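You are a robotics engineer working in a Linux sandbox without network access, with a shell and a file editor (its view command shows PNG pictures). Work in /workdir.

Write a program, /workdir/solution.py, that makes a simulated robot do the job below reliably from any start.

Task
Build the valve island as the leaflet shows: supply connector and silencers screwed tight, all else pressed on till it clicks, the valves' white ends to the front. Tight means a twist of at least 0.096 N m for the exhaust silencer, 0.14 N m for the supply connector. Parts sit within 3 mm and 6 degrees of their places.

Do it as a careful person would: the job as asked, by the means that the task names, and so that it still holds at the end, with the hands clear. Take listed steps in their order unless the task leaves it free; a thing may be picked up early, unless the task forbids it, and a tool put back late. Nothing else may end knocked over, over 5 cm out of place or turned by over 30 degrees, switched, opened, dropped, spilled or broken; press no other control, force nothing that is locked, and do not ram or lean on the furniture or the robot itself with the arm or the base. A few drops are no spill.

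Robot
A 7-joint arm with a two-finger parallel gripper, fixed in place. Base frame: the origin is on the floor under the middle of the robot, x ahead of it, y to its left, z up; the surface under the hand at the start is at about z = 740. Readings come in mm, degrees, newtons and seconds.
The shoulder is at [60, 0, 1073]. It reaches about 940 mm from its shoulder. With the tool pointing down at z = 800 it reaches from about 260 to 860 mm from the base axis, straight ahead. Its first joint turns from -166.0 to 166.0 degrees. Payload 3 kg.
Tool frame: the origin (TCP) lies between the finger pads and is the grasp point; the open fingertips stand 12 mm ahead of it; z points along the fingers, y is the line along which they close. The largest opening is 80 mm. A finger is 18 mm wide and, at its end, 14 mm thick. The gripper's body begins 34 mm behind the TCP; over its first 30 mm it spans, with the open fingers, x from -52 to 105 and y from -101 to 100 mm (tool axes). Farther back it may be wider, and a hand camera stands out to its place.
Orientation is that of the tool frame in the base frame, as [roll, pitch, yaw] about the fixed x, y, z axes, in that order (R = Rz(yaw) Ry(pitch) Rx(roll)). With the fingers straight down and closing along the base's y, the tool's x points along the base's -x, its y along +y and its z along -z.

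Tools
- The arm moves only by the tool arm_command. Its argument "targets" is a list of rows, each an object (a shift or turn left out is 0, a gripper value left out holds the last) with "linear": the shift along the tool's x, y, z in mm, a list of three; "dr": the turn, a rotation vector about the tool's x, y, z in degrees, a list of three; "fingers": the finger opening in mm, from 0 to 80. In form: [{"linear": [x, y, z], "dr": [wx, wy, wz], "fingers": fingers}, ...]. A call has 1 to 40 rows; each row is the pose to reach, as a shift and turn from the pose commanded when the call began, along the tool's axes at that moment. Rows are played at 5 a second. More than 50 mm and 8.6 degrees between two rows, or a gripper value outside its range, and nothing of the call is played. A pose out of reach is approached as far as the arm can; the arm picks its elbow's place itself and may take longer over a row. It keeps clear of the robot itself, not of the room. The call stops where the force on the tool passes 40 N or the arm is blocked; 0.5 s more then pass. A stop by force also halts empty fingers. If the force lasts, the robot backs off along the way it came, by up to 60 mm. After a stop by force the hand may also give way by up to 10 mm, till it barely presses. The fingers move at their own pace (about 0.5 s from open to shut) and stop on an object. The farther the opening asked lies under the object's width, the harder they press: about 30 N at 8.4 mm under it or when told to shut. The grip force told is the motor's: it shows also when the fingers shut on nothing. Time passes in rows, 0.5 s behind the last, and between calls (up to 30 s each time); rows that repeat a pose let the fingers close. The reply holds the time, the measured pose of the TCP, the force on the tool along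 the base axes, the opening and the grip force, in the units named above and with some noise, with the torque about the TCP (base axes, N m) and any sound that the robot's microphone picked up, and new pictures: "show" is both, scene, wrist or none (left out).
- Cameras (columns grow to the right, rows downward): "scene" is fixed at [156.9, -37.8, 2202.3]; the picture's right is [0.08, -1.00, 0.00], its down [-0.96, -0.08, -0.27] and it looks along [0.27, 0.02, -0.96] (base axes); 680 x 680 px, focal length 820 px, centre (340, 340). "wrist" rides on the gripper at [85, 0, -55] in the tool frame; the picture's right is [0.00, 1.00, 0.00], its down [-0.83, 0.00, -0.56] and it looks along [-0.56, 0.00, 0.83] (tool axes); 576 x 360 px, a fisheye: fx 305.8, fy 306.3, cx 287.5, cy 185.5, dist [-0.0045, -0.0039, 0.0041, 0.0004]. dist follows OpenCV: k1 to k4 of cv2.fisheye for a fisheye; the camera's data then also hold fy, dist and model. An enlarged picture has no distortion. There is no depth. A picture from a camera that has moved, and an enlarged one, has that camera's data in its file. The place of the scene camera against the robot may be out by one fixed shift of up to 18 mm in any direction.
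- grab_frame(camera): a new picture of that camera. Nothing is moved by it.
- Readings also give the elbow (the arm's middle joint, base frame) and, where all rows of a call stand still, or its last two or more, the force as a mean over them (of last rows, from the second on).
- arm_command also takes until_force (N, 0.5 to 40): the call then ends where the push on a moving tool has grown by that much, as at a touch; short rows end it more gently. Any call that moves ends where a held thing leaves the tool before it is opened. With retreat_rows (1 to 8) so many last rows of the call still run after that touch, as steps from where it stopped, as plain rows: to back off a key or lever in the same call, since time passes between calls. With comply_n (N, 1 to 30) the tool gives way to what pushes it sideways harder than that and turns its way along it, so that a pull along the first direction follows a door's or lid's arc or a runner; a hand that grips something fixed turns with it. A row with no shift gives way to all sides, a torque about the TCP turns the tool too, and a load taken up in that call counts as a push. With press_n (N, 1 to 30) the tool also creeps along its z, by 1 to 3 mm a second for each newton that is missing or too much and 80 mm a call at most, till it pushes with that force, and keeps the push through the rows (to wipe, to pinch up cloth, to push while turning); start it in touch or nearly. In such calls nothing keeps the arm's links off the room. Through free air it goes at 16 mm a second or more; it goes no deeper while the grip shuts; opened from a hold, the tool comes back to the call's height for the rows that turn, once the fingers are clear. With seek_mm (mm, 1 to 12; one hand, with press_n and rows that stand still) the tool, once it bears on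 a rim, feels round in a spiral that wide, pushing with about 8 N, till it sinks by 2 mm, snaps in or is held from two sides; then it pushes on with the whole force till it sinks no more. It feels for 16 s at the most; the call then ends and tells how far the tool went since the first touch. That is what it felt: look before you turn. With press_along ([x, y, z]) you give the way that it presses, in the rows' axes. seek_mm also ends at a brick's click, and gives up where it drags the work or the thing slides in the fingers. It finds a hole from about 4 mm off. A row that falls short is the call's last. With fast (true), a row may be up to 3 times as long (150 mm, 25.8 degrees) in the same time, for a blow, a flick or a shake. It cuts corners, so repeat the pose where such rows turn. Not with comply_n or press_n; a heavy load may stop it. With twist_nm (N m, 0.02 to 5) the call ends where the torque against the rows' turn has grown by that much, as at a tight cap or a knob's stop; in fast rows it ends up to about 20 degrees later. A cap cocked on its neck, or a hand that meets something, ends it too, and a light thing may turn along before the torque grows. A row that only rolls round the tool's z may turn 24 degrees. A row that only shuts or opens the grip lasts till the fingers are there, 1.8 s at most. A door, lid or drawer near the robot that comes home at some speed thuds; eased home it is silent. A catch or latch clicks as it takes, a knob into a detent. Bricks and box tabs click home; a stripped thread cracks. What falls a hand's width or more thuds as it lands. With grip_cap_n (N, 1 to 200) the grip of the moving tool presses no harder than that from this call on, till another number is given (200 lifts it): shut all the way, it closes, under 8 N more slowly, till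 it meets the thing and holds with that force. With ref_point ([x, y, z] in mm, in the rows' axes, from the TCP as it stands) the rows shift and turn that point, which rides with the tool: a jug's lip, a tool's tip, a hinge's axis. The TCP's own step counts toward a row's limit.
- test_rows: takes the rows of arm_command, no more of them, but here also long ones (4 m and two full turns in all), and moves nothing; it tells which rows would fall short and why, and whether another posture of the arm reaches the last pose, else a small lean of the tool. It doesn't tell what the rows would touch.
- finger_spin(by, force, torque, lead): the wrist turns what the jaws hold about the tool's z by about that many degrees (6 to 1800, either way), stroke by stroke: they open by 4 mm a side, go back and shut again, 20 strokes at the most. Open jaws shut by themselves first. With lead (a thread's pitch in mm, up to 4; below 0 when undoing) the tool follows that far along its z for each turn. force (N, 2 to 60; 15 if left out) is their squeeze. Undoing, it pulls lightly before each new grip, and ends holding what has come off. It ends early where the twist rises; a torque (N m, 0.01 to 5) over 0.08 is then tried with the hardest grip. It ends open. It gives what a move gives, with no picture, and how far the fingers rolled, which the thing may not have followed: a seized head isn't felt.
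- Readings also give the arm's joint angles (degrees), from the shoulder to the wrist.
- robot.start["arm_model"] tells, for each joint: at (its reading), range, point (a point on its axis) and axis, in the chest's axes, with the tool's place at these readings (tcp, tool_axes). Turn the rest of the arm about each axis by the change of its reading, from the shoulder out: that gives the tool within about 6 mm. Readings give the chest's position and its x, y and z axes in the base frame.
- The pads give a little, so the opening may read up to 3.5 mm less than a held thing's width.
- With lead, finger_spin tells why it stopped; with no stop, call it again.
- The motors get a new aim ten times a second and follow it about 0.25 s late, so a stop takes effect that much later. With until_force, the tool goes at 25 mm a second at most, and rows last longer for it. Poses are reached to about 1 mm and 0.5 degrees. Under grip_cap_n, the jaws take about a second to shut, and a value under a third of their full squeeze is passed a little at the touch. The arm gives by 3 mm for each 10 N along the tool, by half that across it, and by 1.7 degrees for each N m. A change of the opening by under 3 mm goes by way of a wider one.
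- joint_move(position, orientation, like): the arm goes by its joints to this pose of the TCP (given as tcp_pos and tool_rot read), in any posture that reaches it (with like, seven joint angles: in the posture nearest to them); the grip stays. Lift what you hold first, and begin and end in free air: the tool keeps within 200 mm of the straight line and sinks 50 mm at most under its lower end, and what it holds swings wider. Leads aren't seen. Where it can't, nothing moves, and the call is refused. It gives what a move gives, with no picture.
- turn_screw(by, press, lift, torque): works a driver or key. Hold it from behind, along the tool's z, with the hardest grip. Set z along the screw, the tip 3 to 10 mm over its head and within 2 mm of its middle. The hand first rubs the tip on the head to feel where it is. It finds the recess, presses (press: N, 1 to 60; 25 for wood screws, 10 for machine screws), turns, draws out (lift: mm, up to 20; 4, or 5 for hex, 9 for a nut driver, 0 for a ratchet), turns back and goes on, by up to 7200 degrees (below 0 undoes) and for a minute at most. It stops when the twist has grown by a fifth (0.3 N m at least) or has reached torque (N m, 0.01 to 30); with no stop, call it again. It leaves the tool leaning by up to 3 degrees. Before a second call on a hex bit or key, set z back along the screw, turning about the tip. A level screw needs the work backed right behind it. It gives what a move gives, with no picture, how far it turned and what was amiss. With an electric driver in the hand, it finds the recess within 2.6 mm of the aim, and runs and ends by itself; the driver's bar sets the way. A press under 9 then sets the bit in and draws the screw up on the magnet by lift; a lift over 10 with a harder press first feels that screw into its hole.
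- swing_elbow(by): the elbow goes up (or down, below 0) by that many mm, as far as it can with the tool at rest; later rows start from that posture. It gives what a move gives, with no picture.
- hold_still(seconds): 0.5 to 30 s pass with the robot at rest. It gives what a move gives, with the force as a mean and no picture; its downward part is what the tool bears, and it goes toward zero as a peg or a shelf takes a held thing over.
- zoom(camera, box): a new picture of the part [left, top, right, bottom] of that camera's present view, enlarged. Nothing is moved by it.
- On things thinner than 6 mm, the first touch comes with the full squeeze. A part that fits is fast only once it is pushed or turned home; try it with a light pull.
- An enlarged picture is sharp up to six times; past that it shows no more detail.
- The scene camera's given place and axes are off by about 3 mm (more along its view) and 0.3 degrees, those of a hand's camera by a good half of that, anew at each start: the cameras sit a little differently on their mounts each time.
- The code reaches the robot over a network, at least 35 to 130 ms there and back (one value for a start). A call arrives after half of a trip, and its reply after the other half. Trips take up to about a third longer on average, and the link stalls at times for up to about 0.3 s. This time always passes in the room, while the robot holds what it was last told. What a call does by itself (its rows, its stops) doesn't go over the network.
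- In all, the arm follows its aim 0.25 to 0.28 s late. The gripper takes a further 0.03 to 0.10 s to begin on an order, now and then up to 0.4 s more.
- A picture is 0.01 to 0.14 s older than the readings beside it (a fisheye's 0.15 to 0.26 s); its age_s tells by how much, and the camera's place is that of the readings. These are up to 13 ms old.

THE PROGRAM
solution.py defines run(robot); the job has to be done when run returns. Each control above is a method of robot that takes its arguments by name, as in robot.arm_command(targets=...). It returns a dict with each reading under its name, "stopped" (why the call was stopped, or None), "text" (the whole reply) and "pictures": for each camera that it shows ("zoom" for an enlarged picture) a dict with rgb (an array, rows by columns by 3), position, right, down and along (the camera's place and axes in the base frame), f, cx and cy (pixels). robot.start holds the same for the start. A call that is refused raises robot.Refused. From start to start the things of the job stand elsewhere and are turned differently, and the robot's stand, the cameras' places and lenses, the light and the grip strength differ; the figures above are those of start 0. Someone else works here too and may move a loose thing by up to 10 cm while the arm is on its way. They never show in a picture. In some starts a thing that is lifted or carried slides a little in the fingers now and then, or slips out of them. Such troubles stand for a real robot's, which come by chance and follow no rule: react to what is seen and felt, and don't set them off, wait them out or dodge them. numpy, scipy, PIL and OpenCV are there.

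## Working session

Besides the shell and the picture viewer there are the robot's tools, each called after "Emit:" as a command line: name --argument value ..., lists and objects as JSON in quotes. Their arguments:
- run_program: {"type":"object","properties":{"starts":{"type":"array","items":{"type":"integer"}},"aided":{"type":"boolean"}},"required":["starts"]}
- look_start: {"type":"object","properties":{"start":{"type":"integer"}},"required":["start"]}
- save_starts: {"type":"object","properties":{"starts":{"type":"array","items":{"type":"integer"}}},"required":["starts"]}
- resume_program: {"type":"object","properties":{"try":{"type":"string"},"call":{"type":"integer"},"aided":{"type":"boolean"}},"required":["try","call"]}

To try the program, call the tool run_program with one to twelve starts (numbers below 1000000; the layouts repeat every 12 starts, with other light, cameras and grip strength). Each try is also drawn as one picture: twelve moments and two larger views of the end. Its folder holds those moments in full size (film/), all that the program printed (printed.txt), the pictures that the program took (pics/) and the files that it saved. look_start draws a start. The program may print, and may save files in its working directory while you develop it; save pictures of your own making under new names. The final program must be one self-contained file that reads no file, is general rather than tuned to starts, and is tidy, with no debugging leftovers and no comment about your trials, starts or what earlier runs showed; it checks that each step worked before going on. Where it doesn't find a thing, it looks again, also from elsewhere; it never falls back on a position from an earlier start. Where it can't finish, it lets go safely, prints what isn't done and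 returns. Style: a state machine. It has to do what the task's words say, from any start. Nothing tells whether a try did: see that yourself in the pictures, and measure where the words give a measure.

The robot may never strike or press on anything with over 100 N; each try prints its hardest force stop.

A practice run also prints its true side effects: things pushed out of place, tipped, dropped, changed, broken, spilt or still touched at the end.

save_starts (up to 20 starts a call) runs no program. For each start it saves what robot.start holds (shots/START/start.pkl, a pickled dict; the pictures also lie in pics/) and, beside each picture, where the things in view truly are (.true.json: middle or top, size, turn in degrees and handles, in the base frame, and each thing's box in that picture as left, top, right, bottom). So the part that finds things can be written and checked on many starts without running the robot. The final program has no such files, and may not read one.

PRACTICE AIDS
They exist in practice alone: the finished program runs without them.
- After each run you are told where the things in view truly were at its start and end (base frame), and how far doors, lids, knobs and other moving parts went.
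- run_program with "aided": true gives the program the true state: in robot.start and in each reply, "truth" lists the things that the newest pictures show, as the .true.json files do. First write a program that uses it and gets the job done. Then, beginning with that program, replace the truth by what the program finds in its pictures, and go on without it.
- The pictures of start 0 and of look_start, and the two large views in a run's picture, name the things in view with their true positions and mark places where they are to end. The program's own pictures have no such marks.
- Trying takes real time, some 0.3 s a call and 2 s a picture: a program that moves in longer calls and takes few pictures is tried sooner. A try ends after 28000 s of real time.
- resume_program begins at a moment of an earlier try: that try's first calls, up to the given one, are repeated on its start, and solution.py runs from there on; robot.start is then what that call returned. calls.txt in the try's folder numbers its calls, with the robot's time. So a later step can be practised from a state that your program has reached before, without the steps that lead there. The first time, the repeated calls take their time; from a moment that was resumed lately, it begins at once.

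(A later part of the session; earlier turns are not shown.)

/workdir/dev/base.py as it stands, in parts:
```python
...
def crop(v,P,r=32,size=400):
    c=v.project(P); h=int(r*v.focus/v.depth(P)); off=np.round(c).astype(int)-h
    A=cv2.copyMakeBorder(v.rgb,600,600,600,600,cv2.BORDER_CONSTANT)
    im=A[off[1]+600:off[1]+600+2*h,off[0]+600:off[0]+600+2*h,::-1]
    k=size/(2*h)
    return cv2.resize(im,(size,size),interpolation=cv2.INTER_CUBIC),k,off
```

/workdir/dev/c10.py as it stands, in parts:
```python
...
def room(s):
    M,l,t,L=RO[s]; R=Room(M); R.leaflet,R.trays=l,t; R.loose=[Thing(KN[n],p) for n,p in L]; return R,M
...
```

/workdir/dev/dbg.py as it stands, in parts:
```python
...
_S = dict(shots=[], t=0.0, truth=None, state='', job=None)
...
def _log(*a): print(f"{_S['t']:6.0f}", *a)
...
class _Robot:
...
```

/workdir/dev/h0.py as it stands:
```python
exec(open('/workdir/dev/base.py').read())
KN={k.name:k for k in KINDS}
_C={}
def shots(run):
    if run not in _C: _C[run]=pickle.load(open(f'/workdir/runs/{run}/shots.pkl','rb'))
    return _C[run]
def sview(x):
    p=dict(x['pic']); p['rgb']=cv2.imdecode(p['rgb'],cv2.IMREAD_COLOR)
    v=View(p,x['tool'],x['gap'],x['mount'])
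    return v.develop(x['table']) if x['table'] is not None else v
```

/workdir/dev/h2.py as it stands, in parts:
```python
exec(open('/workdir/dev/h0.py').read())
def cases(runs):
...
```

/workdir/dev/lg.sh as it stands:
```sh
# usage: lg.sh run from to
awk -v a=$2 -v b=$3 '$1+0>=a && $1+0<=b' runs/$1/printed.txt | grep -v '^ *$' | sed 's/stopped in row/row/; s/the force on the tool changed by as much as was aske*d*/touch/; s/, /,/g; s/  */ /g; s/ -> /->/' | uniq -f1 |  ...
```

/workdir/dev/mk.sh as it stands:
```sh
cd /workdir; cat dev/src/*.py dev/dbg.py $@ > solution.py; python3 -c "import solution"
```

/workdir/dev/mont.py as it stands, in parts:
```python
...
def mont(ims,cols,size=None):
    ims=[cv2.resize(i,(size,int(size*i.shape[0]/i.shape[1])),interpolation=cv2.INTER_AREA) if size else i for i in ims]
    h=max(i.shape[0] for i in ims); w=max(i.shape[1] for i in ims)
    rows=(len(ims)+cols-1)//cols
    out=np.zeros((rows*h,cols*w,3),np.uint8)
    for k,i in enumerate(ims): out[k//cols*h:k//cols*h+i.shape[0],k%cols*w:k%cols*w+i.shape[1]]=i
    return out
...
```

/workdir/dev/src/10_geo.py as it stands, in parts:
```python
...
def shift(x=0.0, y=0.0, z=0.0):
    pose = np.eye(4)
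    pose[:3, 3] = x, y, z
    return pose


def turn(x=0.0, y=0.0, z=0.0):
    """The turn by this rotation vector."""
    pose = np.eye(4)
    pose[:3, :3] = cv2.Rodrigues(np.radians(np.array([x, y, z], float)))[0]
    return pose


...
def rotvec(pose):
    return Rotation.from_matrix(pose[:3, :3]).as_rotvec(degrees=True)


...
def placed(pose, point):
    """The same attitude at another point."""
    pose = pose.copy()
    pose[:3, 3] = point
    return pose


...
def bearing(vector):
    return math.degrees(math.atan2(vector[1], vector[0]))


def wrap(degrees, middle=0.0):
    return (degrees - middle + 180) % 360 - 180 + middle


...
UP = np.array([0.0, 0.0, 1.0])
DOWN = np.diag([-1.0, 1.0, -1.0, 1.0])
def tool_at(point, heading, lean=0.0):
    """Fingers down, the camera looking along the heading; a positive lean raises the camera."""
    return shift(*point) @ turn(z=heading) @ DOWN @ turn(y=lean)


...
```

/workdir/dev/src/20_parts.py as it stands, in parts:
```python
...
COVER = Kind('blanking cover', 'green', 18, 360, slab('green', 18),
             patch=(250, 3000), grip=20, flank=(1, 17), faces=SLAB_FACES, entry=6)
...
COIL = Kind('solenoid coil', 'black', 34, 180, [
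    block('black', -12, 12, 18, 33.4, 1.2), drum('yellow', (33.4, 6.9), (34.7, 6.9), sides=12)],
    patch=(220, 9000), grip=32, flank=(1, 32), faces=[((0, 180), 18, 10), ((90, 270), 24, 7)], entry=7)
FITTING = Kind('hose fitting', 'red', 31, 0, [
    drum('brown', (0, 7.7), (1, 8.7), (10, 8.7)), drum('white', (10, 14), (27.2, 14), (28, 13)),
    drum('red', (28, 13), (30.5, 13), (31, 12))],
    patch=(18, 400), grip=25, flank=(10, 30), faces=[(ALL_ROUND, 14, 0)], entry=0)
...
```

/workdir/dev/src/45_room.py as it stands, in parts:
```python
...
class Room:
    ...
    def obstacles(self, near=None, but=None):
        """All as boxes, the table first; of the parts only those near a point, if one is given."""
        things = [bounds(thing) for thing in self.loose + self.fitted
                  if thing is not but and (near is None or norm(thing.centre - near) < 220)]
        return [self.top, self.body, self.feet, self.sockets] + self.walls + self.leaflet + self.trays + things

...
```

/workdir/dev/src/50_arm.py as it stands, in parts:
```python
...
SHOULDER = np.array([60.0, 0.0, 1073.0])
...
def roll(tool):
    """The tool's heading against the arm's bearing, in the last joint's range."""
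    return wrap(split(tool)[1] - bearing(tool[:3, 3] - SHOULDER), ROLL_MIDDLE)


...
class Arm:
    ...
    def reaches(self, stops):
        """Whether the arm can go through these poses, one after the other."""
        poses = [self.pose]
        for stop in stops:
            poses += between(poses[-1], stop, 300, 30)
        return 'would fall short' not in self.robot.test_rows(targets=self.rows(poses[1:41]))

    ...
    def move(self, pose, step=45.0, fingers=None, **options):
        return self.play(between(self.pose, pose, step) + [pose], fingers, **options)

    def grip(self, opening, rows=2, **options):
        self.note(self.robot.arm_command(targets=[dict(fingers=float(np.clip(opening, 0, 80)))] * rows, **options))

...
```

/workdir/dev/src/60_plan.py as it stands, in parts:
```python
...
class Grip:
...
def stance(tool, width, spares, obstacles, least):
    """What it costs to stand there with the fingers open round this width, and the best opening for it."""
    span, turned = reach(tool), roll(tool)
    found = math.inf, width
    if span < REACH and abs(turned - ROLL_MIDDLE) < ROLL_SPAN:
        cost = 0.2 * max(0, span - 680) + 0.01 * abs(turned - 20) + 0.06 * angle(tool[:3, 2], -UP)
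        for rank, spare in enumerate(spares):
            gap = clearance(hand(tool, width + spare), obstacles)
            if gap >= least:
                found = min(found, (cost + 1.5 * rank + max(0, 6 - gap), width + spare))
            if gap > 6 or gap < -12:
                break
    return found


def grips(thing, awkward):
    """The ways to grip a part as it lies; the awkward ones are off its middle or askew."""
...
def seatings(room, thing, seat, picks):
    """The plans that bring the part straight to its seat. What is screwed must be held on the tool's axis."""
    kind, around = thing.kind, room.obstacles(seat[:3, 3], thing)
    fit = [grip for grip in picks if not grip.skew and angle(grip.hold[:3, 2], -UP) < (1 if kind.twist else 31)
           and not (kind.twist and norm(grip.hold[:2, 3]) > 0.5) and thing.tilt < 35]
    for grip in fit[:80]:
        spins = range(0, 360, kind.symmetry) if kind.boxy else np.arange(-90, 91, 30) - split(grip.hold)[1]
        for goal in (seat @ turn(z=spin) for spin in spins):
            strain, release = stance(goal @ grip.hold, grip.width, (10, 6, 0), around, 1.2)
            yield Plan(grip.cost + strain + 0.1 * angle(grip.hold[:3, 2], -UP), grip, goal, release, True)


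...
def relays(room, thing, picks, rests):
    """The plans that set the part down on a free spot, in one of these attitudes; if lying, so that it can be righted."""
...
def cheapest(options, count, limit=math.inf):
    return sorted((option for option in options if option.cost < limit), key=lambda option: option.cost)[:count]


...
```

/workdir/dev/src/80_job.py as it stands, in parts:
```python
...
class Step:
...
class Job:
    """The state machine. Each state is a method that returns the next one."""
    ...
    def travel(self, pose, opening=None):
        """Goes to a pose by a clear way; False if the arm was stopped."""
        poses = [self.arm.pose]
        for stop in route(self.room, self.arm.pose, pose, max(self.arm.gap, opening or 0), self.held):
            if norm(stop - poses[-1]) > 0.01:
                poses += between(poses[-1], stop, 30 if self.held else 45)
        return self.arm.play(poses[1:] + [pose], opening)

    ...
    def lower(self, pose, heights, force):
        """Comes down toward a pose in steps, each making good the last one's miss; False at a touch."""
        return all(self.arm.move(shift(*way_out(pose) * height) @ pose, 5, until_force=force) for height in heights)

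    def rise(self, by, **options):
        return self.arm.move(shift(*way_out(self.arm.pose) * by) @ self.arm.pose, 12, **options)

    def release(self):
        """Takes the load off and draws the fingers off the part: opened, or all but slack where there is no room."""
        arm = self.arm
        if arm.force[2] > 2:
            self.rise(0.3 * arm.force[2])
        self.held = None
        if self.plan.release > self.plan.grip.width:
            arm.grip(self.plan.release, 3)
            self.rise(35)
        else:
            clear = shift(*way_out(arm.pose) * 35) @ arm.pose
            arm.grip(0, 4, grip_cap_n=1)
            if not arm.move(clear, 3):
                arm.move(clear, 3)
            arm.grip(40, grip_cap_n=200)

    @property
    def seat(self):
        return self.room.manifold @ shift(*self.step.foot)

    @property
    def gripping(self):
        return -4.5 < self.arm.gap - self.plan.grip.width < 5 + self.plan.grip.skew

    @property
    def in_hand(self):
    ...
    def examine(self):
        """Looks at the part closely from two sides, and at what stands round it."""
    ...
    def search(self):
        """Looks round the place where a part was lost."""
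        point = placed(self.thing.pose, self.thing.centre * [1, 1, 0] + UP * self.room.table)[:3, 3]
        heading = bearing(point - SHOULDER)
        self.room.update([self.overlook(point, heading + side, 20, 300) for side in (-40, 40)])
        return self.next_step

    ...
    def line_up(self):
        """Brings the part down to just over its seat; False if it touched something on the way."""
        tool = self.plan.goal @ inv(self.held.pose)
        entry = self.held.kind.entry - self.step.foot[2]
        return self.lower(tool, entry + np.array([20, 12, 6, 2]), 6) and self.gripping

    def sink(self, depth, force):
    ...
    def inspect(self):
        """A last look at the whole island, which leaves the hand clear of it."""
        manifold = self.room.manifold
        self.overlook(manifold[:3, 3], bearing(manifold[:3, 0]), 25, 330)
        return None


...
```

Emit:
run_program --starts '[36,38]' --aided true

```text
start 36: the program crashed; ended at 576 s after 359 calls; force stops 0; side effects: none; picture: runs/012_start36/film.png
truly, at the start (base frame, mm): double valve middle [569.0, 340.0, 764.0], turned -90.0 degrees; single valve middle [569.0, 382.0, 761.0], turned 90.0 degrees; blanking cover middle [635.0, 501.0, 749.0], turned -101.0 degrees; single valve middle [569.0, 256.0, 761.0], turned -90.0 degrees; double valve middle [569.0, 298.0, 764.0], turned 90.0 degrees; solenoid coil middle [790.0, 355.0, 757.0], turned -60.0 degrees; hose fitting middle [735.0, -387.0, 755.0], turned 63.0 degrees; solenoid coil middle [514.0, 96.0, 757.0], turned 28.0 degrees; hose fitting middle [706.0, -323.0, 755.0], turned -131.0 degrees; solenoid coil middle [477.0, 160.0, 757.0], turned -6.0 degrees; hose fitting middle [736.0,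 -263.0, 755.0], turned -33.0 degrees; solenoid coil middle [484.0, -84.0, 757.0], turned -1.0 degrees; hose fitting middle [686.0, -31.0, 755.0], turned 142.0 degrees; exhaust silencer middle [555.0, -221.0, 771.0], turned -70.0 degrees; exhaust silencer middle [576.0, -277.0, 771.0], turned -70.0 degrees; supply connector middle [611.0, -486.0, 760.0], turned -3.0 degrees
truly, at the end (base frame, mm): double valve middle [569.0, 340.0, 764.0], turned -90.0 degrees; single valve middle [569.0, 382.0, 761.0], turned 90.0 degrees; blanking cover middle [635.0, 501.0, 749.0], turned -101.0 degrees; single valve middle [586.0, 24.0, 786.0], turned -90.0 degrees; double valve middle [569.0, 298.0, 764.0], turned 90.0 degrees; solenoid coil middle [790.0, 355.0, 757.0], turned -60.0 degrees; hose fitting middle [735.0, -387.0, 755.0], turned 63.0 degrees; solenoid coil middle [626.0, 58.0, 787.0], turned -90.0 degrees; hose fitting middle [706.0, -323.0, 755.0], turned -131.0 degrees; hose fitting middle [545.0, 24.0, 776.0], turned 150.0 degrees; solenoid coil middle [626.0, 24.0, 787.0], turned -90.0 degrees; hose fitting middle [545.0, 58.0, 776.0], turned 145.0 degrees; exhaust silencer middle [555.0, -221.0, 771.0], turned -70.0 degrees; exhaust silencer middle [576.0, -277.0, 771.0], turned -70.0 degrees; supply connector middle [611.0, -486.0, 760.0], turned -3.0 degrees; valve tray middle [602.0, 298.0, 744.0], turned -90.0 degrees
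566 feel_top -> next_step (0.0s #66) 
   566 TOP solenoid coil station 1 heard snap done True
   569 J [-13.9, -18.3, 13.8, 147.1, 5.8, 50.8, -3.9]
   570    > join {'position': [479.8, 0.7, 1012.9], 'orientation': [179.80000000000004, 0.09999999999999377, 179.6], 'like': [0.09553837181437161, 0, 0, 120, 0, 60, 0.4953638386676573]} |  |  | p [480.2, 1.1, 1013.1] F [0.1, 0.3, -0.4] T [-0.05, 0.0, 0.02] gap 0.0 
   570 J [-8.6, -18.0, 8.6, 147.0, 3.6, 50.7, -2.4]
   576 examine -> choose_grip (0.4s #68) [49.6, 510.9, -21.0] tilt 0 s0.94 err[0.8, -0.5, 0.4] dyaw 0.1 tilt 0.0/0 loose 11



                                                                                                                                                                                                                                                                                                                                                                                                                                                                                                                                                                                                                                                                                                                                                                                                                                                                                                                                                                                                                                                                                                                                                                                                                                                                                                                                                                                                                                                        
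Traceback (most recent call last):
  File "solution.py", line 1658, in run
    j.plan = next(p for p in ps if arm.reaches([j.thing.pose @ p.grip.hold, p.goal @ p.grip.hold]))
             ~~~~^^^^^^^^^^^^^^^^^^^^^^^^^^^^^^^^^^^^^^^^^^^^^^^^^^^^^^^^^^^^^^^^^^^^^^^^^^^^^^^^^^
StopIteration

start 38: the program crashed; ended at 471 s after 304 calls; force stops 0; side effects: none; picture: runs/012_start38/film.png
truly, at the start (base frame, mm): double valve middle [226.0, 767.0, 764.0], turned 168.0 degrees; single valve middle [60.0, 772.0, 756.0], turned -81.0 degrees; blanking cover middle [387.0, 633.0, 749.0], turned -35.0 degrees; single valve middle [301.0, 680.0, 761.0], turned -47.0 degrees; double valve middle [273.0, 711.0, 764.0], turned 133.0 degrees; solenoid coil middle [149.0, 704.0, 757.0], turned 133.0 degrees; hose fitting middle [572.0, 211.0, 755.0], turned 98.0 degrees; solenoid coil middle [218.0, 608.0, 757.0], turned -55.0 degrees; hose fitting middle [785.0, 339.0, 755.0], turned -100.0 degrees; solenoid coil middle [510.0, 578.0, 757.0], turned -28.0 degrees; hose fitting middle [668.0, 435.0, 755.0], turned -164.0 degrees; solenoid coil middle [414.0, 364.0, 757.0], turned 142.0 degrees; hose fitting middle [849.0, 257.0, 755.0], turned 56.0 degrees; exhaust silencer middle [672.0, 336.0, 771.0], turned -45.0 degrees; exhaust silencer middle [715.0, 293.0, 771.0], turned -45.0 degrees; supply connector middle [757.0, 251.0, 768.0], turned -45.0 degrees
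truly, at the end (base frame, mm): double valve middle [226.0, 767.0, 764.0], turned 168.0 degrees; single valve middle [60.0, 772.0, 756.0], turned -81.0 degrees; blanking cover middle [387.0, 633.0, 749.0], turned -35.0 degrees; single valve middle [468.0, 502.0, 786.0], turned -45.0 degrees; double valve middle [273.0, 711.0, 764.0], turned 133.0 degrees; solenoid coil middle [149.0, 704.0, 757.0], turned 133.0 degrees; hose fitting middle [403.0, 460.0, 755.0], turned 139.0 degrees; solenoid coil middle [218.0, 608.0, 757.0], turned -55.0 degrees; hose fitting middle [439.0, 473.0, 776.0], turned -81.0 degrees; solenoid coil middle [472.0, 554.0, 787.0], turned -45.0 degrees; hose fitting middle [415.0, 497.0, 776.0], turned -177.0 degrees; solenoid coil middle [496.0, 530.0, 787.0], turned 135.0 degrees; hose fitting middle [849.0, 257.0, 755.0], turned 56.0 degrees; exhaust silencer middle [672.0, 336.0, 771.0], turned -45.0 degrees; exhaust silencer middle [715.0, 293.0, 771.0], turned -45.0 degrees; supply connector middle [757.0, 251.0, 768.0], turned -45.0 degrees
feel_top -> next_step (0.0s #53) 
   462 TOP solenoid coil station 1 heard snap done True
   465 J [35.9, -17.8, 9.0, 146.8, 3.8, 50.9, -3.2]
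   466    > join {'position': [357.4, 297.2, 1013.0], 'orientation': [179.79999999999998, -0.1000000000000065, -134.7], 'like': [44.98072795918187, 0, 0, 120, 0, 60, -0.3190975076714153]} |  |  | p [357.9, 297.5, 1012.8] F [-0.6, -0.7, 0.4] T [-0.01, 0.02, -0.04] gap 0.3 
   466 J [35.8, -17.7, 9.0, 146.7, 3.7, 50.9, -3.3]
   471 examine -> choose_grip (1.6s #55) [36.5, 183.7, -21.0] tilt 0 s0.79 err[1.0, 0.1, 0.3] dyaw 0.2 tilt 0.0/0 loose 10



                                                                                                                                                                                                                                                                                                                                                                                                                                                                                                                                                                                                                                                                                                                                                                                                                                                                                                                                                                                                                                                                                                                                                                                                                                                                                                                                                                                                                                                        
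Traceback (most recent call last):
  File "solution.py", line 1658, in run
    j.plan = next(p for p in ps if arm.reaches([j.thing.pose @ p.grip.hold, p.goal @ p.grip.hold]))
             ~~~~^^^^^^^^^^^^^^^^^^^^^^^^^^^^^^^^^^^^^^^^^^^^^^^^^^^^^^^^^^^^^^^^^^^^^^^^^^^^^^^^^^
StopIteration
```

```bash
cd /workdir; for r in 012_start36 012_start38; do echo $r; grep -E 'TOP|PULL|SIDE|back|pop|leaves|left|slip|SLID|recover|let_go|confirm ->|===|feel_in|short|search' runs/$r/printed.txt | sed 's/stopped in row/row/; s/, /,/g; s/  */ /g' | cut -c1-260; done
```

```text
012_start36
 47 next_step -> examine (0.0s #14) === single valve station 2 try 1 J[12.0,24.0,-2.0,131.0,3.0,25.0,7.0]
 84 confirm -> next_step (0.1s #20) done True err[0.0,-0.4,0.4] dyaw -0.0 tilt 0.0/0
 84 next_step -> examine (0.0s #20) === solenoid coil station 1 try 1 J[-9.0,20.0,11.0,132.0,-8.0,28.0,-82.0]
 152 confirm -> next_step (0.1s #29) done True err[0.0,-0.4,0.4] dyaw -0.0 tilt 0.0/0
 152 next_step -> examine (0.0s #29) === solenoid coil station 2 try 1 J[-4.0,25.0,9.0,123.0,-8.0,32.0,-78.0]
 188 > arm_ {} | | pop | p [626.2,23.5,836.2] F [0.1,-0.1,0.1] T [0.0,0.02,-0.03] gap 17.9 
 191 confirm -> next_step (0.1s #35) done True err[0.0,-0.4,-0.6] dyaw -0.0 tilt 0.0/0
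 191 next_step -> feel_top (0.0s #35) === single valve station 2 try 2 J[15.0,25.0,-12.0,123.0,10.0,32.0,-4.0]
 199 next_step -> feel_top (0.0s #35) === solenoid coil station 1 try 3 J[16.0,18.0,-13.0,132.0,8.0,30.0,-3.0]
 210 next_step -> feel_top (0.0s #35) === solenoid coil station 2 try 2 J[1.0,23.0,4.0,123.0,-3.0,34.0,-82.0]
 221 next_step -> examine (0.0s #35) === hose fitting station 1 try 1 J[13.0,23.0,-10.0,124.0,8.0,34.0,-3.0]
 254 confirm -> next_step (0.1s #41) done True err[0.0,-0.3,-0.1] dyaw 0.0 tilt 0.0/0
 254 next_step -> examine (0.0s #41) === hose fitting station 2 try 1 J[18.0,18.0,-10.0,139.0,7.0,24.0,2.0]
 290 > arm_ {} | | pop | p [545.5,22.5,822.4] F [0.4,0.5,-0.2] T [0.0,-0.02,-0.01] gap 13.5 
 293 confirm -> next_step (0.1s #47) done False err[-2.0,-18.3,-1.1] dyaw 0.0 tilt 0.0/90
 293 next_step -> feel_top (0.0s #47) === single valve station 2 try 3 J[14.0,18.0,-11.0,140.0,8.0,24.0,-4.0]
 301 next_step -> feel_top (0.0s #47) === hose fitting station 1 try 2 J[14.0,18.0,-11.0,132.0,7.0,30.0,-2.0]
 312 next_step -> feel_top (0.0s #47) === hose fitting station 2 try 2 J[2.0,15.0,4.0,140.0,-2.0,26.0,-82.0]
 323 feel_top -> search (0.0s #47) 
 329 search -> next_step (0.6s #49) 
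 329 next_step -> examine (0.0s #49) === hose fitting station 2 try 3 J[11.0,1.0,-8.0,135.0,-11.0,55.0,-33.0]
 351 check_hold -> True (0.1s #54) SLID held c[-9.48,0.02,11.48] r[-0.0,0.0,-0.0] s0.76 true-in-tool [-9.7,0.0,12.0] tilt 90 ownTilt 90 gap 12.6
 424 > arm_ {} | | pop | p [545.3,24.1,822.4] F [0.6,0.2,-0.4] T [0.02,-0.03,0.03] gap 13.5 
 427 confirm -> next_step (0.1s #65) done True err[0.0,-0.3,-1.1] dyaw 0.0 tilt 0.0/0
 434 next_step -> feel_top (0.0s #65) === single valve station 2 try 4 J[-9.0,-18.0,8.0,147.0,3.0,51.0,-2.0]
 443 next_step -> feel_top (0.0s #65) === hose fitting station 1 try 3 J[-6.0,18.0,8.0,133.0,-5.0,30.0,7.0]
 453 next_step -> feel_top (0.0s #65) === hose fitting station 2 try 6 J[-18.0,16.0,22.0,140.0,-14.0,25.0,-73.0]
 476 TOP solenoid coil station 1 heard done True
 487 TOP solenoid coil station 2 heard done True
 496 TOP hose fitting station 1 heard done True
 507 TOP hose fitting station 2 heard done True
 517 > arm_ {} | | pop | p [586.3,24.0,809.9] F [-0.7,-0.6,-0.9] T [0.03,0.03,0.0] gap 17.2 
 517 PULL single valve [(0.0,-2.4,''),(3.7,-2.0,'pop')]
 519 back snap [0.1,0.6,0.6] [0.0,0.1,0.0]
 533 > arm_ {} | | pop | p [545.0,23.8,791.4] F [-0.5,-0.4,0.5] T [-0.02,0.0,-0.01] gap 12.8 
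 533 PULL hose fitting [(0.1,-3.1,''),(3.0,-0.2,'pop')]
 535 back snap [-0.3,-0.3,1.3] [0.2,0.1,0.0]
 552 > arm_ {} | | pop | p [627.8,79.1,809.0] F [-0.1,0.4,0.3] T [0.0,0.03,0.04] gap 0.0 
 552 SIDE [(93.1,-0.2,''),(92.0,0.1,''),(92.1,-0.1,''),(90.8,0.1,''),(90.8,-0.1,''),(89.5,0.2,'pop')]
 566 TOP solenoid coil station 1 heard snap done True
Traceback (most recent call last):
012_start38
 49 next_step -> examine (0.0s #14) === single valve station 2 try 1 J[60.0,38.0,-4.0,104.0,4.0,38.0,8.0]
 87 confirm -> next_step (0.1s #20) done True err[0.4,-0.4,0.3] dyaw 0.2 tilt 0.0/0
 87 next_step -> examine (0.0s #20) === solenoid coil station 1 try 1 J[41.0,36.0,11.0,105.0,-11.0,40.0,-78.0]
 105 check_hold -> True (0.1s #25) SLID held c[0.43,-0.17,15.45] r[0.2,2.1,-0.1] s0.84 true-in-tool [-0.1,0.2,16.3] tilt 1 ownTilt 2 gap 17.5
 118 confirm -> next_step (0.1s #26) done True err[0.5,-0.0,0.3] dyaw 0.2 tilt 0.0/0
 118 next_step -> examine (0.0s #26) === solenoid coil station 2 try 1 J[56.0,41.0,-3.0,95.0,3.0,43.0,6.0]
 135 check_hold -> True (0.1s #31) SLID held c[0.9,-0.05,12.51] r[0.0,2.0,-0.0] s0.85 true-in-tool [0.5,-0.3,12.6] tilt 0 ownTilt 2 gap 17.3
 146 feel_in -> (0.0s #31) off [-0.25,0.43,-0.33] rot [0.3,-0.2,0.2] F [-2.2,-2.2,8.5] gap 17.3
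 151 > arm_ {} | | pop | p [496.5,530.1,835.0] F [0.3,-0.1,-0.8] T [-0.01,-0.01,-0.03] gap 18.1 
 153 confirm -> next_step (0.1s #32) done True err[-0.3,-0.0,-0.7] dyaw 0.2 tilt 0.0/0
 153 next_step -> feel_top (0.0s #32) === single valve station 2 try 2 J[55.0,40.0,-5.0,96.0,5.0,41.0,2.0]
 161 next_step -> feel_top (0.0s #32) === solenoid coil station 1 try 2 J[55.0,34.0,-4.0,105.0,4.0,42.0,3.0]
 172 next_step -> feel_top (0.0s #32) === solenoid coil station 2 try 2 J[42.0,41.0,13.0,93.0,-11.0,47.0,-75.0]
 182 next_step -> examine (0.0s #32) === hose fitting station 1 try 1 J[54.0,40.0,-4.0,94.0,4.0,46.0,3.0]
 215 confirm -> next_step (0.1s #38) done True err[0.4,-0.5,-0.2] dyaw 0.0 tilt 0.0/0
 215 next_step -> examine (0.0s #38) === hose fitting station 2 try 1 J[57.0,32.0,-3.0,113.0,3.0,35.0,7.0]
 248 > arm_ {} | | pop | p [439.1,471.4,822.7] F [-0.1,-0.2,-0.1] T [0.03,0.0,-0.01] gap 13.6 
 250 confirm -> next_step (0.1s #44) done False err[24.5,-24.5,-0.2] dyaw 0.0 tilt 0.0/0
 250 next_step -> feel_top (0.0s #44) === single valve station 2 try 3 J[55.0,31.0,-4.0,115.0,3.0,34.0,4.0]
 258 next_step -> feel_top (0.0s #44) === hose fitting station 1 try 2 J[53.0,34.0,-3.0,105.0,3.0,41.0,4.0]
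 269 next_step -> feel_top (0.0s #44) === hose fitting station 2 try 2 J[41.0,31.0,14.0,114.0,-12.0,37.0,-73.0]
 279 feel_top -> search (0.0s #44) 
 285 search -> next_step (0.4s #46) 
 285 next_step -> examine (0.0s #46) === hose fitting station 2 try 3 J[49.0,19.0,3.0,110.0,-11.0,62.0,-33.0]
 319 > arm_ {} | | pop | p [439.5,472.5,822.6] F [-0.2,0.3,-0.9] T [-0.01,0.0,-0.01] gap 13.9 
 322 confirm -> next_step (0.1s #52) done True err[0.5,-0.5,-1.2] dyaw 0.0 tilt 0.0/0
 322 next_step -> feel_top (0.0s #52) === single valve station 2 try 4 J[55.0,29.0,-4.0,122.0,2.0,20.0,6.0]
 330 next_step -> feel_top (0.0s #52) === hose fitting station 1 try 3 J[53.0,34.0,-2.0,105.0,2.0,41.0,4.0]
 341 next_step -> feel_top (0.0s #52) === hose fitting station 2 try 4 J[40.0,31.0,14.0,114.0,-12.0,37.0,-72.0]
 363 TOP solenoid coil station 1 heard done True
 374 TOP solenoid coil station 2 heard done True
 384 TOP hose fitting station 1 heard done True
 394 TOP hose fitting station 2 heard done True
 405 > arm_ {} | | pop | p [468.7,501.1,812.2] F [0.4,0.0,-0.5] T [-0.02,-0.05,0.01] gap 17.4 
 405 PULL single valve [(0.0,0.1,''),(0.0,-5.8,''),(5.6,-2.7,'pop')]
 408 back snap [-2.2,-2.1,8.4] [-0.1,0.2,0.0]
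 418 > arm_ {} | | pop | p [439.2,472.4,787.8] F [-1.0,1.2,0.6] T [0.06,0.0,-0.03] gap 12.9 
 430 PULL hose fitting [(1.3,0.4,''),(2.1,-0.5,''),(3.1,-0.1,''),(3.1,-0.2,''),(5.1,-0.8,''),(6.1,-0.4,''),(6.7,-0.8,''),(9.1,-0.2,''),(9.8,0.1,'')]
 433 back snap [-0.1,0.0,0.3] [-0.5,0.3,0.1]
 448 > arm_ {} | | pop | p [457.4,570.8,808.9] F [0.9,0.5,-0.1] T [-0.04,-0.01,0.0] gap 0.3 
 448 SIDE [(93.7,-0.1,''),(91.2,-0.0,''),(92.5,-0.2,''),(90.6,0.6,''),(90.6,-0.1,'pop')]
 462 TOP solenoid coil station 1 heard snap done True
Traceback (most recent call last):
```

```bash
cd /workdir; python3 - <<'EOF'
def sub(f,a,b):
    s=open(f).read(); assert s.count(a)==1,(f,a,s.count(a)); open(f,'w').write(s.replace(a,b))
f='dev/src/60_plan.py'
sub(f,"for rank, spare in enumerate(spares):","for spare in spares:")
sub(f,"(cost + 1.5 * rank + max(0, 6 - gap), width + spare)","(cost + max(0, 6 - min(gap, spare / 2)), width + spare)")
sub(f,"if gap > 6 or gap < -12:","if gap > spare / 2 or gap < -12:")
sub(f,"(10, 6, 0), around, 1.2)","(12, 8, 5.5, 1.7), around, 0.5)")
f='dev/src/80_job.py'
s=open(f).read()
i=s.index("    def release(self):"); j=s.index("    @property\n    def seat")
s=s[:i]+'''    def release(self):
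        """Takes the load off, opens the fingers and draws them off the part."""
        if self.arm.force[2] > 2:
            self.rise(0.2 * self.arm.force[2])
        self.arm.grip(self.plan.release, 3)
        self.held = None
        self.rise(35)

'''+s[j:]
open(f,'w').write(s)
sub(f,"""        entry = self.held.kind.entry - self.step.foot[2]
        return self.lower(tool, entry + np.array([20, 12, 6, 2]), 6) and self.gripping
""","""        heights = self.held.kind.entry - self.step.foot[2] + np.array([20, 12, 6, 2])
        return any(self.gripping and self.lower(tool, heights, 6) for _ in range(2)) and self.gripping
""")
sub(f,'''over its seat; False if it touched something on the way."""''','''over its seat; False if it twice touched something on the way."""''')
EOF
cat > dev/e8.py <<'EOF'

def run(robot):
    j = Job(_Robot(robot)); _S['job'] = j
    pick = lambda kind, n: next(s for s in j.steps if s.kind is kind and s.place.endswith(str(n)))
    j.steps = [pick(COIL, n) for n in (1, 2, 4, 5)] + [pick(FITTING, 1), pick(FITTING, 2)]
    try:
        j.run(); arm = j.arm; M = j.room.manifold; H = bearing(M[:3, 0]); R = j.robot
        for a, b in ((40, 40), (40, 41), (41, 45), (45, 0), (0, 2), (2, 0)):
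            arm.grip(a, 3); t = R.hold_still(seconds=0.5)['time_s']; r = R.arm_command(targets=[dict(fingers=b)]); _log('GRIP', a, b, round(r['time_s'] - t, 2), r['finger_gap'])
        j.step = Step(COVER, 'x', (0, 0, 0)); j.thing = next(t for t in j.room.loose if t.kind is COVER)
        for n in range(3):
            j.examine()
            picks = list(grips(j.thing, False)); around = j.room.obstacles(j.thing.centre, j.thing)
            for g in picks:
                c, g.opening = stance(j.thing.pose @ g.hold, g.width, (16, 11, 7), around, 1.5); g.cost += c
            if n:
                j.thing.pose = j.thing.pose @ shift(z=9) @ turn(x=-rotvec(inv(turn(z=bearing(j.thing.pose[:3, 0]))) @ j.thing.pose)[0]) @ shift(z=-9)
                picks = [Grip(0, placed(turn(z=90) @ DOWN @ turn(y=35), [0, 0, 18]), 48, 0, 64)]
                j.plan = next(p for p in cheapest(relays(j.room, j.thing, [Grip(0, placed(turn(z=90) @ DOWN @ turn(y=-25), [0, 0, 17]), 48, 0, 64)], [turn()]), 30))
                g = j.plan.grip; g.hold = placed(turn(z=90) @ DOWN @ turn(y=45), [0, 0, 9]) @ shift(z=-4) ; g.hold[:3, 3] = [0, 0, 17]
                tool = j.thing.pose @ g.hold
                if abs(roll(tool) - 45) > 110: g.hold = turn(z=180) @ g.hold; tool = j.thing.pose @ g.hold
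                # turn it over by pushing its top sideways
                side = j.thing.pose[:3, 1]; c = j.thing.centre; t = tool_at(c + UP * 18 - side * 26, bearing(j.thing.pose[:3, 0]))
                if abs(roll(t) - 45) > 100: t = t @ turn(z=180)
                j.travel(shift(z=30) @ t, 0); j.lower(t, (10, 0), 5)
                t2 = shift(*side * 30) @ t; arm.move(t2, 25, fast=True); j.rise(40); j.search(); j.thing = next(t for t in j.room.loose if t.kind is COVER)
            else:
                j.plan = next(p for p in cheapest(relays(j.room, j.thing, cheapest(picks, 1000), [turn()]), 30) if arm.reaches([j.thing.pose @ p.grip.hold, p.goal @ p.grip.hold]))
                state = j.pick
                while state.__name__ in ('pick', 'carry', 'set_down'): state = state()
        j.examine(); j.inspect()
    finally:
        pickle.dump(_S['shots'], open('shots.pkl', 'wb')); print('\n' * 3 + ' ' * 1400)
EOF
python3 - <<'EOF'
s=open('/workdir/dev/e8.py').read()
i=s.index("            if n:\n"); j=s.index("            else:\n")
s=s[:i]+'''            if n:
                c = j.thing.centre; yaw = bearing(j.thing.pose[:3, 0]) + 90
                yaw = min((yaw, yaw + 180), key=lambda y: abs(wrap(y - bearing(c - SHOULDER) - 30)))
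                t = tool_at([*c[:2], j.room.table + 17], yaw, 45); j.travel(shift(z=40) @ t, 64); j.lower(t, (15, 0), 6); arm.grip(0, 3); j.rise(60)
                t2 = tool_at([*c[:2], j.room.table + 80], yaw, -25); arm.move(t2); arm.move(placed(t2, [*c[:2], j.room.table + 10]), 3, until_force=3)
                arm.grip(64, 3); j.rise(40); j.search(); j.thing = next(t for t in j.room.loose if t.kind is COVER)
'''+s[j:]
open('/workdir/dev/e8.py','w').write(s)
EOF
sh dev/mk.sh dev/e8.py
```

```text
(no output)
```

Emit:
run_program --starts '[37,39,40]' --aided true

```text
start 37: the program ran to its end; ended at 471 s after 305 calls; force stops 1, the hardest at 40 N; side effects: none; picture: runs/013_start37/film.png
truly, at the start (base frame, mm): double valve middle [608.0, 427.0, 764.0], turned -89.0 degrees; single valve middle [589.0, 484.0, 763.0], turned 148.0 degrees; blanking cover middle [457.0, 296.0, 749.0], turned 47.0 degrees; single valve middle [621.0, 310.0, 761.0], turned -98.0 degrees; double valve middle [609.0, 385.0, 764.0], turned 91.0 degrees; solenoid coil middle [715.0, 169.0, 757.0], turned 63.0 degrees; hose fitting middle [501.0, -111.0, 755.0], turned 112.0 degrees; solenoid coil middle [347.0, 58.0, 757.0], turned -118.0 degrees; hose fitting middle [498.0, 47.0, 755.0], turned -146.0 degrees; solenoid coil middle [327.0, 291.0, 757.0], turned 36.0 degrees; hose fitting middle [512.0, -176.0, 755.0], turned 109.0 degrees; solenoid coil middle [705.0, 84.0, 757.0], turned -127.0 degrees; hose fitting middle [602.0, -397.0, 755.0], turned -48.0 degrees; exhaust silencer middle [598.0, -120.0, 767.0], turned 142.0 degrees; exhaust silencer middle [613.0, -248.0, 771.0], turned -90.0 degrees; supply connector middle [613.0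, -308.0, 768.0], turned -90.0 degrees
truly, at the end (base frame, mm): double valve middle [608.0, 427.0, 764.0], turned -89.0 degrees; single valve middle [589.0, 484.0, 763.0], turned 148.0 degrees; blanking cover middle [407.0, 254.0, 749.0], turned 93.0 degrees; single valve middle [621.0, 310.0, 761.0], turned -98.0 degrees; double valve middle [609.0, 385.0, 764.0], turned 91.0 degrees; solenoid coil middle [626.0, 74.0, 787.0], turned 90.0 degrees; hose fitting middle [545.0, 74.0, 776.0], turned 172.0 degrees; solenoid coil middle [626.0, 6.0, 787.0], turned -90.0 degrees; hose fitting middle [545.0, 108.0, 776.0], turned -146.0 degrees; solenoid coil middle [626.0, -28.0, 787.0], turned 90.0 degrees; hose fitting middle [512.0, -176.0, 755.0], turned 109.0 degrees; solenoid coil middle [626.0, 108.0, 787.0], turned 90.0 degrees; hose fitting middle [602.0, -397.0, 755.0], turned -48.0 degrees; exhaust silencer middle [598.0, -120.0, 767.0], turned 142.0 degrees; exhaust silencer middle [613.0, -248.0, 771.0], turned -90.0 degrees; supply connector middle [613.0, -308.0, 768.0], turned -90.0 degrees
   387 sink ->  (0.0s #62) off [-0.28, 0.78, -0.14] rot [-0.2, 0.3, 0.0] F [-0.1, -0.7, 0.5] gap 17.3
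   390 set_down -> examine (0.0s #62) 
   394 examine -> choose_grip (0.5s #64) [-178.7, 200.7, -21.0] tilt 0 s0.96 err[1.2, -0.2, 0.4] dyaw 0.2 tilt 0.0/0 loose 10
   412    > arm_ {'until_force': 3} | stopped in row 24: the force on the tool changed by as much as was asked; the commanded pose now lies on the r |  | p [406.0, 240.6, 755.0] F [0.1, -0.7, 1.8] T [-0.02, -0.04, 0.01] gap 47.4 
   422 search -> next_step (2.3s #66) 
   431 examine -> choose_grip (0.5s #68) [-178.9, 209.2, -21.0] tilt 0 s0.81 err[0.0, -0.8, 0.4] dyaw 161.2 tilt 0.0/90 loose 12
   450    > arm_ {'until_force': 3} | stopped in row 24: the force on the tool passed its limit at 40 N (the readings are from after the stop); the  |  | p [406.4, 247.4, 755.2] F [-0.3, 0.3, -0.1] T [-0.01, -0.01, 0.01] gap 47.2 
   460 search -> next_step (1.6s #70) 
   467 examine -> choose_grip (0.4s #72) [-178.4, 215.0, -21.3] tilt 4 s0.90 err[0.5, 0.1, 0.1] dyaw -179.7 tilt 3.6/180 loose 13
   470 inspect ->  (0.1s #73)

start 39: the program ran to its end; ended at 420 s after 264 calls; force stops 0; side effects: none; picture: runs/013_start39/film.png
truly, at the start (base frame, mm): double valve middle [249.0, 707.0, 764.0], turned -45.0 degrees; single valve middle [208.0, 746.0, 761.0], turned 135.0 degrees; blanking cover middle [289.0, 483.0, 749.0], turned 145.0 degrees; single valve middle [308.0, 647.0, 761.0], turned -45.0 degrees; double valve middle [278.0, 677.0, 764.0], turned 135.0 degrees; solenoid coil middle [604.0, 608.0, 757.0], turned 34.0 degrees; hose fitting middle [639.0, 182.0, 755.0], turned 75.0 degrees; solenoid coil middle [532.0, 651.0, 757.0], turned -174.0 degrees; hose fitting middle [770.0, 334.0, 755.0], turned -156.0 degrees; solenoid coil middle [355.0, 334.0, 757.0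], turned -61.0 degrees; hose fitting middle [434.0, 373.0, 755.0], turned 31.0 degrees; solenoid coil middle [464.0, 627.0, 757.0], turned 24.0 degrees; hose fitting middle [775.0, 59.0, 755.0], turned -59.0 degrees; exhaust silencer middle [708.0, 301.0, 771.0], turned -45.0 degrees; exhaust silencer middle [750.0, 258.0, 771.0], turned -45.0 degrees; supply connector middle [793.0, 216.0, 768.0], turned -45.0 degrees
truly, at the end (base frame, mm): double valve middle [249.0, 707.0, 764.0], turned -45.0 degrees; single valve middle [208.0, 746.0, 761.0], turned 135.0 degrees; blanking cover middle [306.0, 441.0, 749.0], turned 133.0 degrees; single valve middle [308.0, 647.0, 761.0], turned -45.0 degrees; double valve middle [278.0, 677.0, 764.0], turned 135.0 degrees; solenoid coil middle [532.0, 495.0, 787.0], turned -45.0 degrees; hose fitting middle [474.0, 438.0, 776.0], turned 138.0 degrees; solenoid coil middle [580.0, 447.0, 787.0], turned 135.0 degrees; hose fitting middle [770.0, 334.0, 755.0], turned -156.0 degrees; solenoid coil middle [604.0, 423.0, 787.0], turned -44.0 degrees; hose fitting middle [450.0, 462.0, 776.0], turned 43.0 degrees; solenoid coil middle [507.0, 519.0, 787.0], turned -45.0 degrees; hose fitting middle [775.0, 59.0, 755.0], turned -59.0 degrees; exhaust silencer middle [708.0, 301.0, 771.0], turned -45.0 degrees; exhaust silencer middle [750.0, 258.0, 771.0], turned -45.0 degrees; supply connector middle [793.0, 216.0, 768.0], turned -45.0 degrees
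17.5 
   326 sink ->  (0.0s #56) off [0.42, -0.73, -0.24] rot [-0.0, 0.1, -0.3] F [0.6, 1.2, -0.1] gap 17.5
   329 set_down -> examine (0.0s #56) 
   339 examine -> choose_grip (0.4s #58) [-179.5, 199.3, -21.0] tilt 0 s0.95 err[0.3, -0.3, 0.3] dyaw -0.4 tilt 0.0/0 loose 10
   359    > arm_ {'until_force': 3} | stopped in row 25: the force on the tool changed by as much as was asked; the commanded pose now lies on the r |  | p [259.6, 456.6, 755.0] F [0.1, 0.1, -1.2] T [-0.01, 0.01, -0.01] gap 47.8 
   370 search -> next_step (1.4s #60) 
   378 examine -> choose_grip (0.4s #62) [-179.4, 207.0, -21.1] tilt 0 s0.99 err[-0.0, 0.2, 0.2] dyaw 174.3 tilt 0.0/90 loose 10
   397    > arm_ {'until_force': 3} | stopped in row 25: the force on the tool changed by as much as was asked; the commanded pose now lies on the r |  | p [254.7, 462.3, 754.8] F [1.1, -0.4, -0.5] T [0.0, 0.0, 0.03] gap 0.1 
   409 search -> next_step (1.9s #64) 
   418 examine -> choose_grip (0.4s #66) [-157.1, 154.9, -21.0] tilt 0 s0.94 err[0.6, 0.2, 0.3] dyaw 179.0 tilt 0.0/90 loose 11
   420 inspect ->  (0.1s #67)

start 40: the program ran to its end; ended at 400 s after 262 calls; force stops 0; side effects: none; picture: runs/013_start40/film.png
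truly, at the start (base frame, mm): double valve middle [569.0, 340.0, 764.0], turned -90.0 degrees; single valve middle [569.0, 382.0, 761.0], turned 90.0 degrees; blanking cover middle [498.0, 209.0, 749.0], turned 27.0 degrees; single valve middle [562.0, 208.0, 763.0], turned -16.0 degrees; double valve middle [562.0, 274.0, 764.0], turned 73.0 degrees; solenoid coil middle [377.0, 33.0, 757.0], turned -55.0 degrees; hose fitting middle [675.0, -232.0, 755.0], turned -179.0 degrees; solenoid coil middle [432.0, 307.0, 757.0], turned 60.0 degrees; hose fitting middle [675.0, -98.0, 755.0], turned -179.0 degrees; solenoid coil middle [756.0, 159.0, 757.0], turned 131.0 degrees; hose fitting middle [453.0, 14.0, 755.0], turned -56.0 degrees; solenoid coil middle [695.0, 358.0, 757.0], turned -105.0 degrees; hose fitting middle [386.0, -174.0, 755.0], turned -88.0 degrees; exhaust silencer middle [613.0, -238.0, 771.0], turned -90.0 degrees; exhaust silencer middle [613.0, -298.0, 771.0], turned -90.0 degrees; supply connector middle [735.0, -399.0, 760.0], turned -43.0 degrees
truly, at the end (base frame, mm): double valve middle [569.0, 340.0, 764.0], turned -90.0 degrees; single valve middle [569.0, 382.0, 761.0], turned 90.0 degrees; blanking cover middle [405.0, 197.0, 749.0], turned 92.0 degrees; single valve middle [562.0, 208.0, 763.0], turned -16.0 degrees; double valve middle [562.0, 274.0, 764.0], turned 73.0 degrees; solenoid coil middle [626.0, 24.0, 787.0], turned 89.0 degrees; hose fitting middle [675.0, -232.0, 755.0], turned -179.0 degrees; solenoid coil middle [626.0, -44.0, 787.0], turned 90.0 degrees; hose fitting middle [545.0, 24.0, 776.0], turned -120.0 degrees; solenoid coil middle [626.0, 58.0, 787.0], turned -90.0 degrees; hose fitting middle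 [545.0, 58.0, 776.0], turned -42.0 degrees; solenoid coil middle [626.0, -78.0, 787.0], turned -90.0 degrees; hose fitting middle [386.0, -174.0, 755.0], turned -88.0 degrees; exhaust silencer middle [613.0, -238.0, 771.0], turned -90.0 degrees; exhaust silencer middle [613.0, -298.0, 771.0], turned -90.0 degrees; supply connector middle [735.0, -399.0, 760.0], turned -43.0 degrees
 
   320 sink ->  (0.0s #56) off [-0.07, -0.2, -0.48] rot [0.2, -0.1, -0.0] F [-0.3, 0.1, 0.9] gap 16.8
   322 set_down -> examine (0.0s #56) 
   327 examine -> choose_grip (0.3s #58) [-180.6, 199.9, -21.0] tilt 0 s0.88 err[0.8, 0.3, 0.2] dyaw 0.0 tilt 0.0/0 loose 10
   344    > arm_ {'until_force': 3} | stopped in row 24: the force on the tool changed by as much as was asked; the commanded pose now lies on the r |  | p [403.1, 189.2, 755.1] F [-0.1, -0.4, -0.1] T [-0.01, -0.06, 0.04] gap 47.5 
   355 search -> next_step (0.3s #60) 
   361 examine -> choose_grip (0.5s #62) [-181.8, 202.8, -21.0] tilt 0 s0.95 err[0.7, 0.2, 0.2] dyaw 151.3 tilt 0.0/90 loose 10
   380    > arm_ {'until_force': 3} | stopped in row 25: the force on the tool changed by as much as was asked; the commanded pose now lies on the r |  | p [404.8, 191.1, 755.2] F [0.7, -0.5, 0.8] T [0.02, -0.04, 0.0] gap 47.2 
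   391 search -> next_step (0.4s #64) 
   398 examine -> choose_grip (0.5s #66) [-180.1, 207.3, -21.0] tilt 0 s0.80 err[0.3, -0.3, 0.2] dyaw -179.9 tilt 0.0/180 loose 10
   400 inspect ->  (0.1s #67)
```

```bash
cd /workdir; for r in 013_start37 013_start39 013_start40; do echo $r; grep -E 'GRIP|pop|leaves|left|slip|SLID|recover|let_go|feel_top ->|done False|feel_in|short|line_up -> False|seated True' runs/$r/printed.txt | sed 's/stopped in row/row/; s/, /,/g; s/  */ /g' | cut -c1-170; done
cat > dev/h4.py <<'EOF'
exec(open('/workdir/dev/h0.py').read())
ims=[]
for run,ii in (('013_start37',(62,63,66,67,70,71)),('013_start40',(56,57,60,61,64,65))):
  for i in ii:
    x=shots(run)[i]; v=sview(x); t=next(t for t in x['truth'] if t['name']=='blanking cover')
    im,k,off=crop(v,np.array(t['centre']),32,280); cv2.putText(im,str(t['tilt']),(4,16),0,.6,(0,255,255),1); ims.append(im)
cv2.imwrite('v/h4.png',mont(ims,6))
EOF
python3 dev/h4.py
```

```text
013_start37
 57 choose_grip -> pick (0.1s #16) cost 9.0 seated True w 18 open 34.0 rel 30 at [0.0,0.0,32.0] lean 30 roll 136/-11 reach 510/604
 94 choose_grip -> pick (0.1s #22) cost 9.4 seated True w 18 open 34.0 rel 19.7 at [0.0,0.0,35.0] lean 10 roll -42/-7 reach 572/455
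 106 check_hold -> True (0.1s #25) SLID held c[4.1,-0.19,17.2] r[0.2,5.2,-0.1] s0.74 true-in-tool [3.3,-0.2,18.9] tilt 0 ownTilt 5 gap 17.0
 119 feel_in -> (0.0s #25) off [-1.8,0.56,1.13] rot [0.5,2.0,0.2] F [0.0,1.4,8.2] gap 17.0
 122 > arm_ {} | | pop | p [625.6,74.0,806.2] F [0.2,-0.4,0.2] T [0.0,0.0,-0.01] gap 20.1 
 136 feel_top -> next_step (0.0s #26) 
 144 feel_top -> next_step (0.0s #26) 
 151 choose_grip -> pick (0.4s #28) cost 0.8 seated True w 18 open 34.0 rel 30 at [0.0,0.0,32.0] lean 0 roll -39/-0 reach 225/483
 167 check_hold -> True (0.2s #31) SLID held c[1.25,-0.03,15.5] r[0.0,2.7,-0.0] s0.67 true-in-tool [1.3,-0.4,16.5] tilt 1 ownTilt 3 gap 17.4
 177 feel_in -> (0.0s #31) off [-0.25,0.82,0.96] rot [0.3,0.4,-0.1] F [-2.3,-0.4,8.2] gap 17.4
 191 choose_grip -> pick (0.5s #34) cost 1.4 seated True w 24 open 40.0 rel 36 at [0.0,0.0,32.0] lean 0 roll -10/93 reach 306/483
 221 feel_in -> (0.0s #37) off [-1.45,-0.66,4.64] rot [0.3,-1.5,0.9] F [-0.6,0.7,7.7] gap 23.0
 221 press -> recover (0.0s #37) 
 223 recover -> carry (0.2s #37) 
 228 check_hold -> True (0.2s #38) SLID held c[1.06,-0.03,13.4] r[0.1,8.3,-0.0] s0.77 true-in-tool [1.2,0.4,14.4] tilt 6 ownTilt 8 gap 23.0
 241 choose_grip -> pick (0.4s #40) cost 0.9 seated True w 24 open 40.0 rel 36 at [0.0,0.0,32.0] lean 0 roll 7/93 reach 359/483
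 254 check_hold -> True (0.2s #43) SLID held c[-0.57,-0.1,14.41] r[0.1,3.3,0.0] s0.63 true-in-tool [-0.7,0.3,14.8] tilt 0 ownTilt 3 gap 23.3
 273 choose_grip -> pick (1.5s #46) cost 2.0 seated True w 14 open 30.0 rel 26 at [0.0,0.0,28.0] lean 0 roll 25/18 reach 365/416
 306 choose_grip -> pick (2.8s #52) cost 2.3 seated True w 14 open 30.0 rel 26 at [0.0,0.0,28.0] lean 0 roll 14/52 reach 379/410
 342 GRIP 40 40 0.8 39.6
 346 GRIP 40 41 1.3 41.0
 349 GRIP 41 45 0.9 44.5
 352 GRIP 45 0 1.0 0.0
 355 GRIP 0 2 0.9 2.1
 358 GRIP 2 0 1.3 0.1
013_start39
 62 choose_grip -> pick (0.3s #16) cost 0.6 seated True w 18 open 34.0 rel 30 at [0.0,0.0,32.0] lean 0 roll 56/-4 reach 665/601
 96 choose_grip -> pick (0.1s #22) cost 9.6 seated True w 24 open 35.0 rel 36 at [0.0,0.0,38.0] lean 20 roll 165/89 reach 677/605
 134 choose_grip -> pick (0.1s #28) cost 6.6 seated True w 18 open 34.0 rel 30 at [0.0,0.0,32.0] lean 10 roll 41/4 reach 699/569
 168 choose_grip -> pick (0.6s #34) cost 1.3 seated True w 24 open 40.0 rel 36 at [0.0,0.0,32.0] lean 0 roll 69/97 reach 370/604
 203 choose_grip -> pick (2.6s #40) cost 2.0 seated True w 14 open 30.0 rel 26 at [0.0,0.0,28.0] lean 0 roll 16/25 reach 451/522
 241 choose_grip -> pick (1.7s #46) cost 2.3 seated True w 14 open 30.0 rel 26 at [0.0,0.0,28.0] lean 0 roll 25/58 reach 528/521
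 278 GRIP 40 40 0.9 40.0
 282 GRIP 40 41 1.4 40.8
 286 GRIP 41 45 1.3 44.9
 289 GRIP 45 0 1.1 0.1
 293 GRIP 0 2 1.1 2.4
 296 GRIP 2 0 1.3 0.0
013_start40
 60 choose_grip -> pick (0.1s #16) cost 4.0 seated True w 24 open 40.0 rel 36 at [0.0,0.0,32.0] lean 10 roll -62/84 reach 618/483
 87 feel_in -> (0.0s #19) off [0.32,0.32,0.29] rot [0.1,0.2,-0.1] F [-3.3,-0.2,8.0] gap 23.1
 100 choose_grip -> pick (0.3s #22) cost 1.5 seated True w 24 open 40.0 rel 36 at [0.0,0.0,32.0] lean 0 roll -61/88 reach 249/483
 137 choose_grip -> pick (0.2s #28) cost 0.8 seated True w 24 open 40.0 rel 36 at [0.0,0.0,32.0] lean 0 roll 21/95 reach 405/484
 171 choose_grip -> pick (0.4s #34) cost 1.0 seated True w 24 open 40.0 rel 36 at [0.0,0.0,32.0] lean 0 roll 46/98 reach 648/488
 208 choose_grip -> pick (2.5s #40) cost 2.0 seated True w 14 open 30.0 rel 26 at [0.0,0.0,28.0] lean 0 roll 13/23 reach 321/408
 243 choose_grip -> pick (0.7s #46) cost 2.4 seated True w 14 open 30.0 rel 26 at [0.0,0.0,28.0] lean 0 roll 9/57 reach 544/405
 277 GRIP 40 40 0.8 39.6
 280 GRIP 40 41 1.3 40.8
 284 GRIP 41 45 1.0 45.0
 287 GRIP 45 0 1.0 0.0
 290 GRIP 0 2 1.0 1.8
 294 GRIP 2 0 1.3 0.1
```

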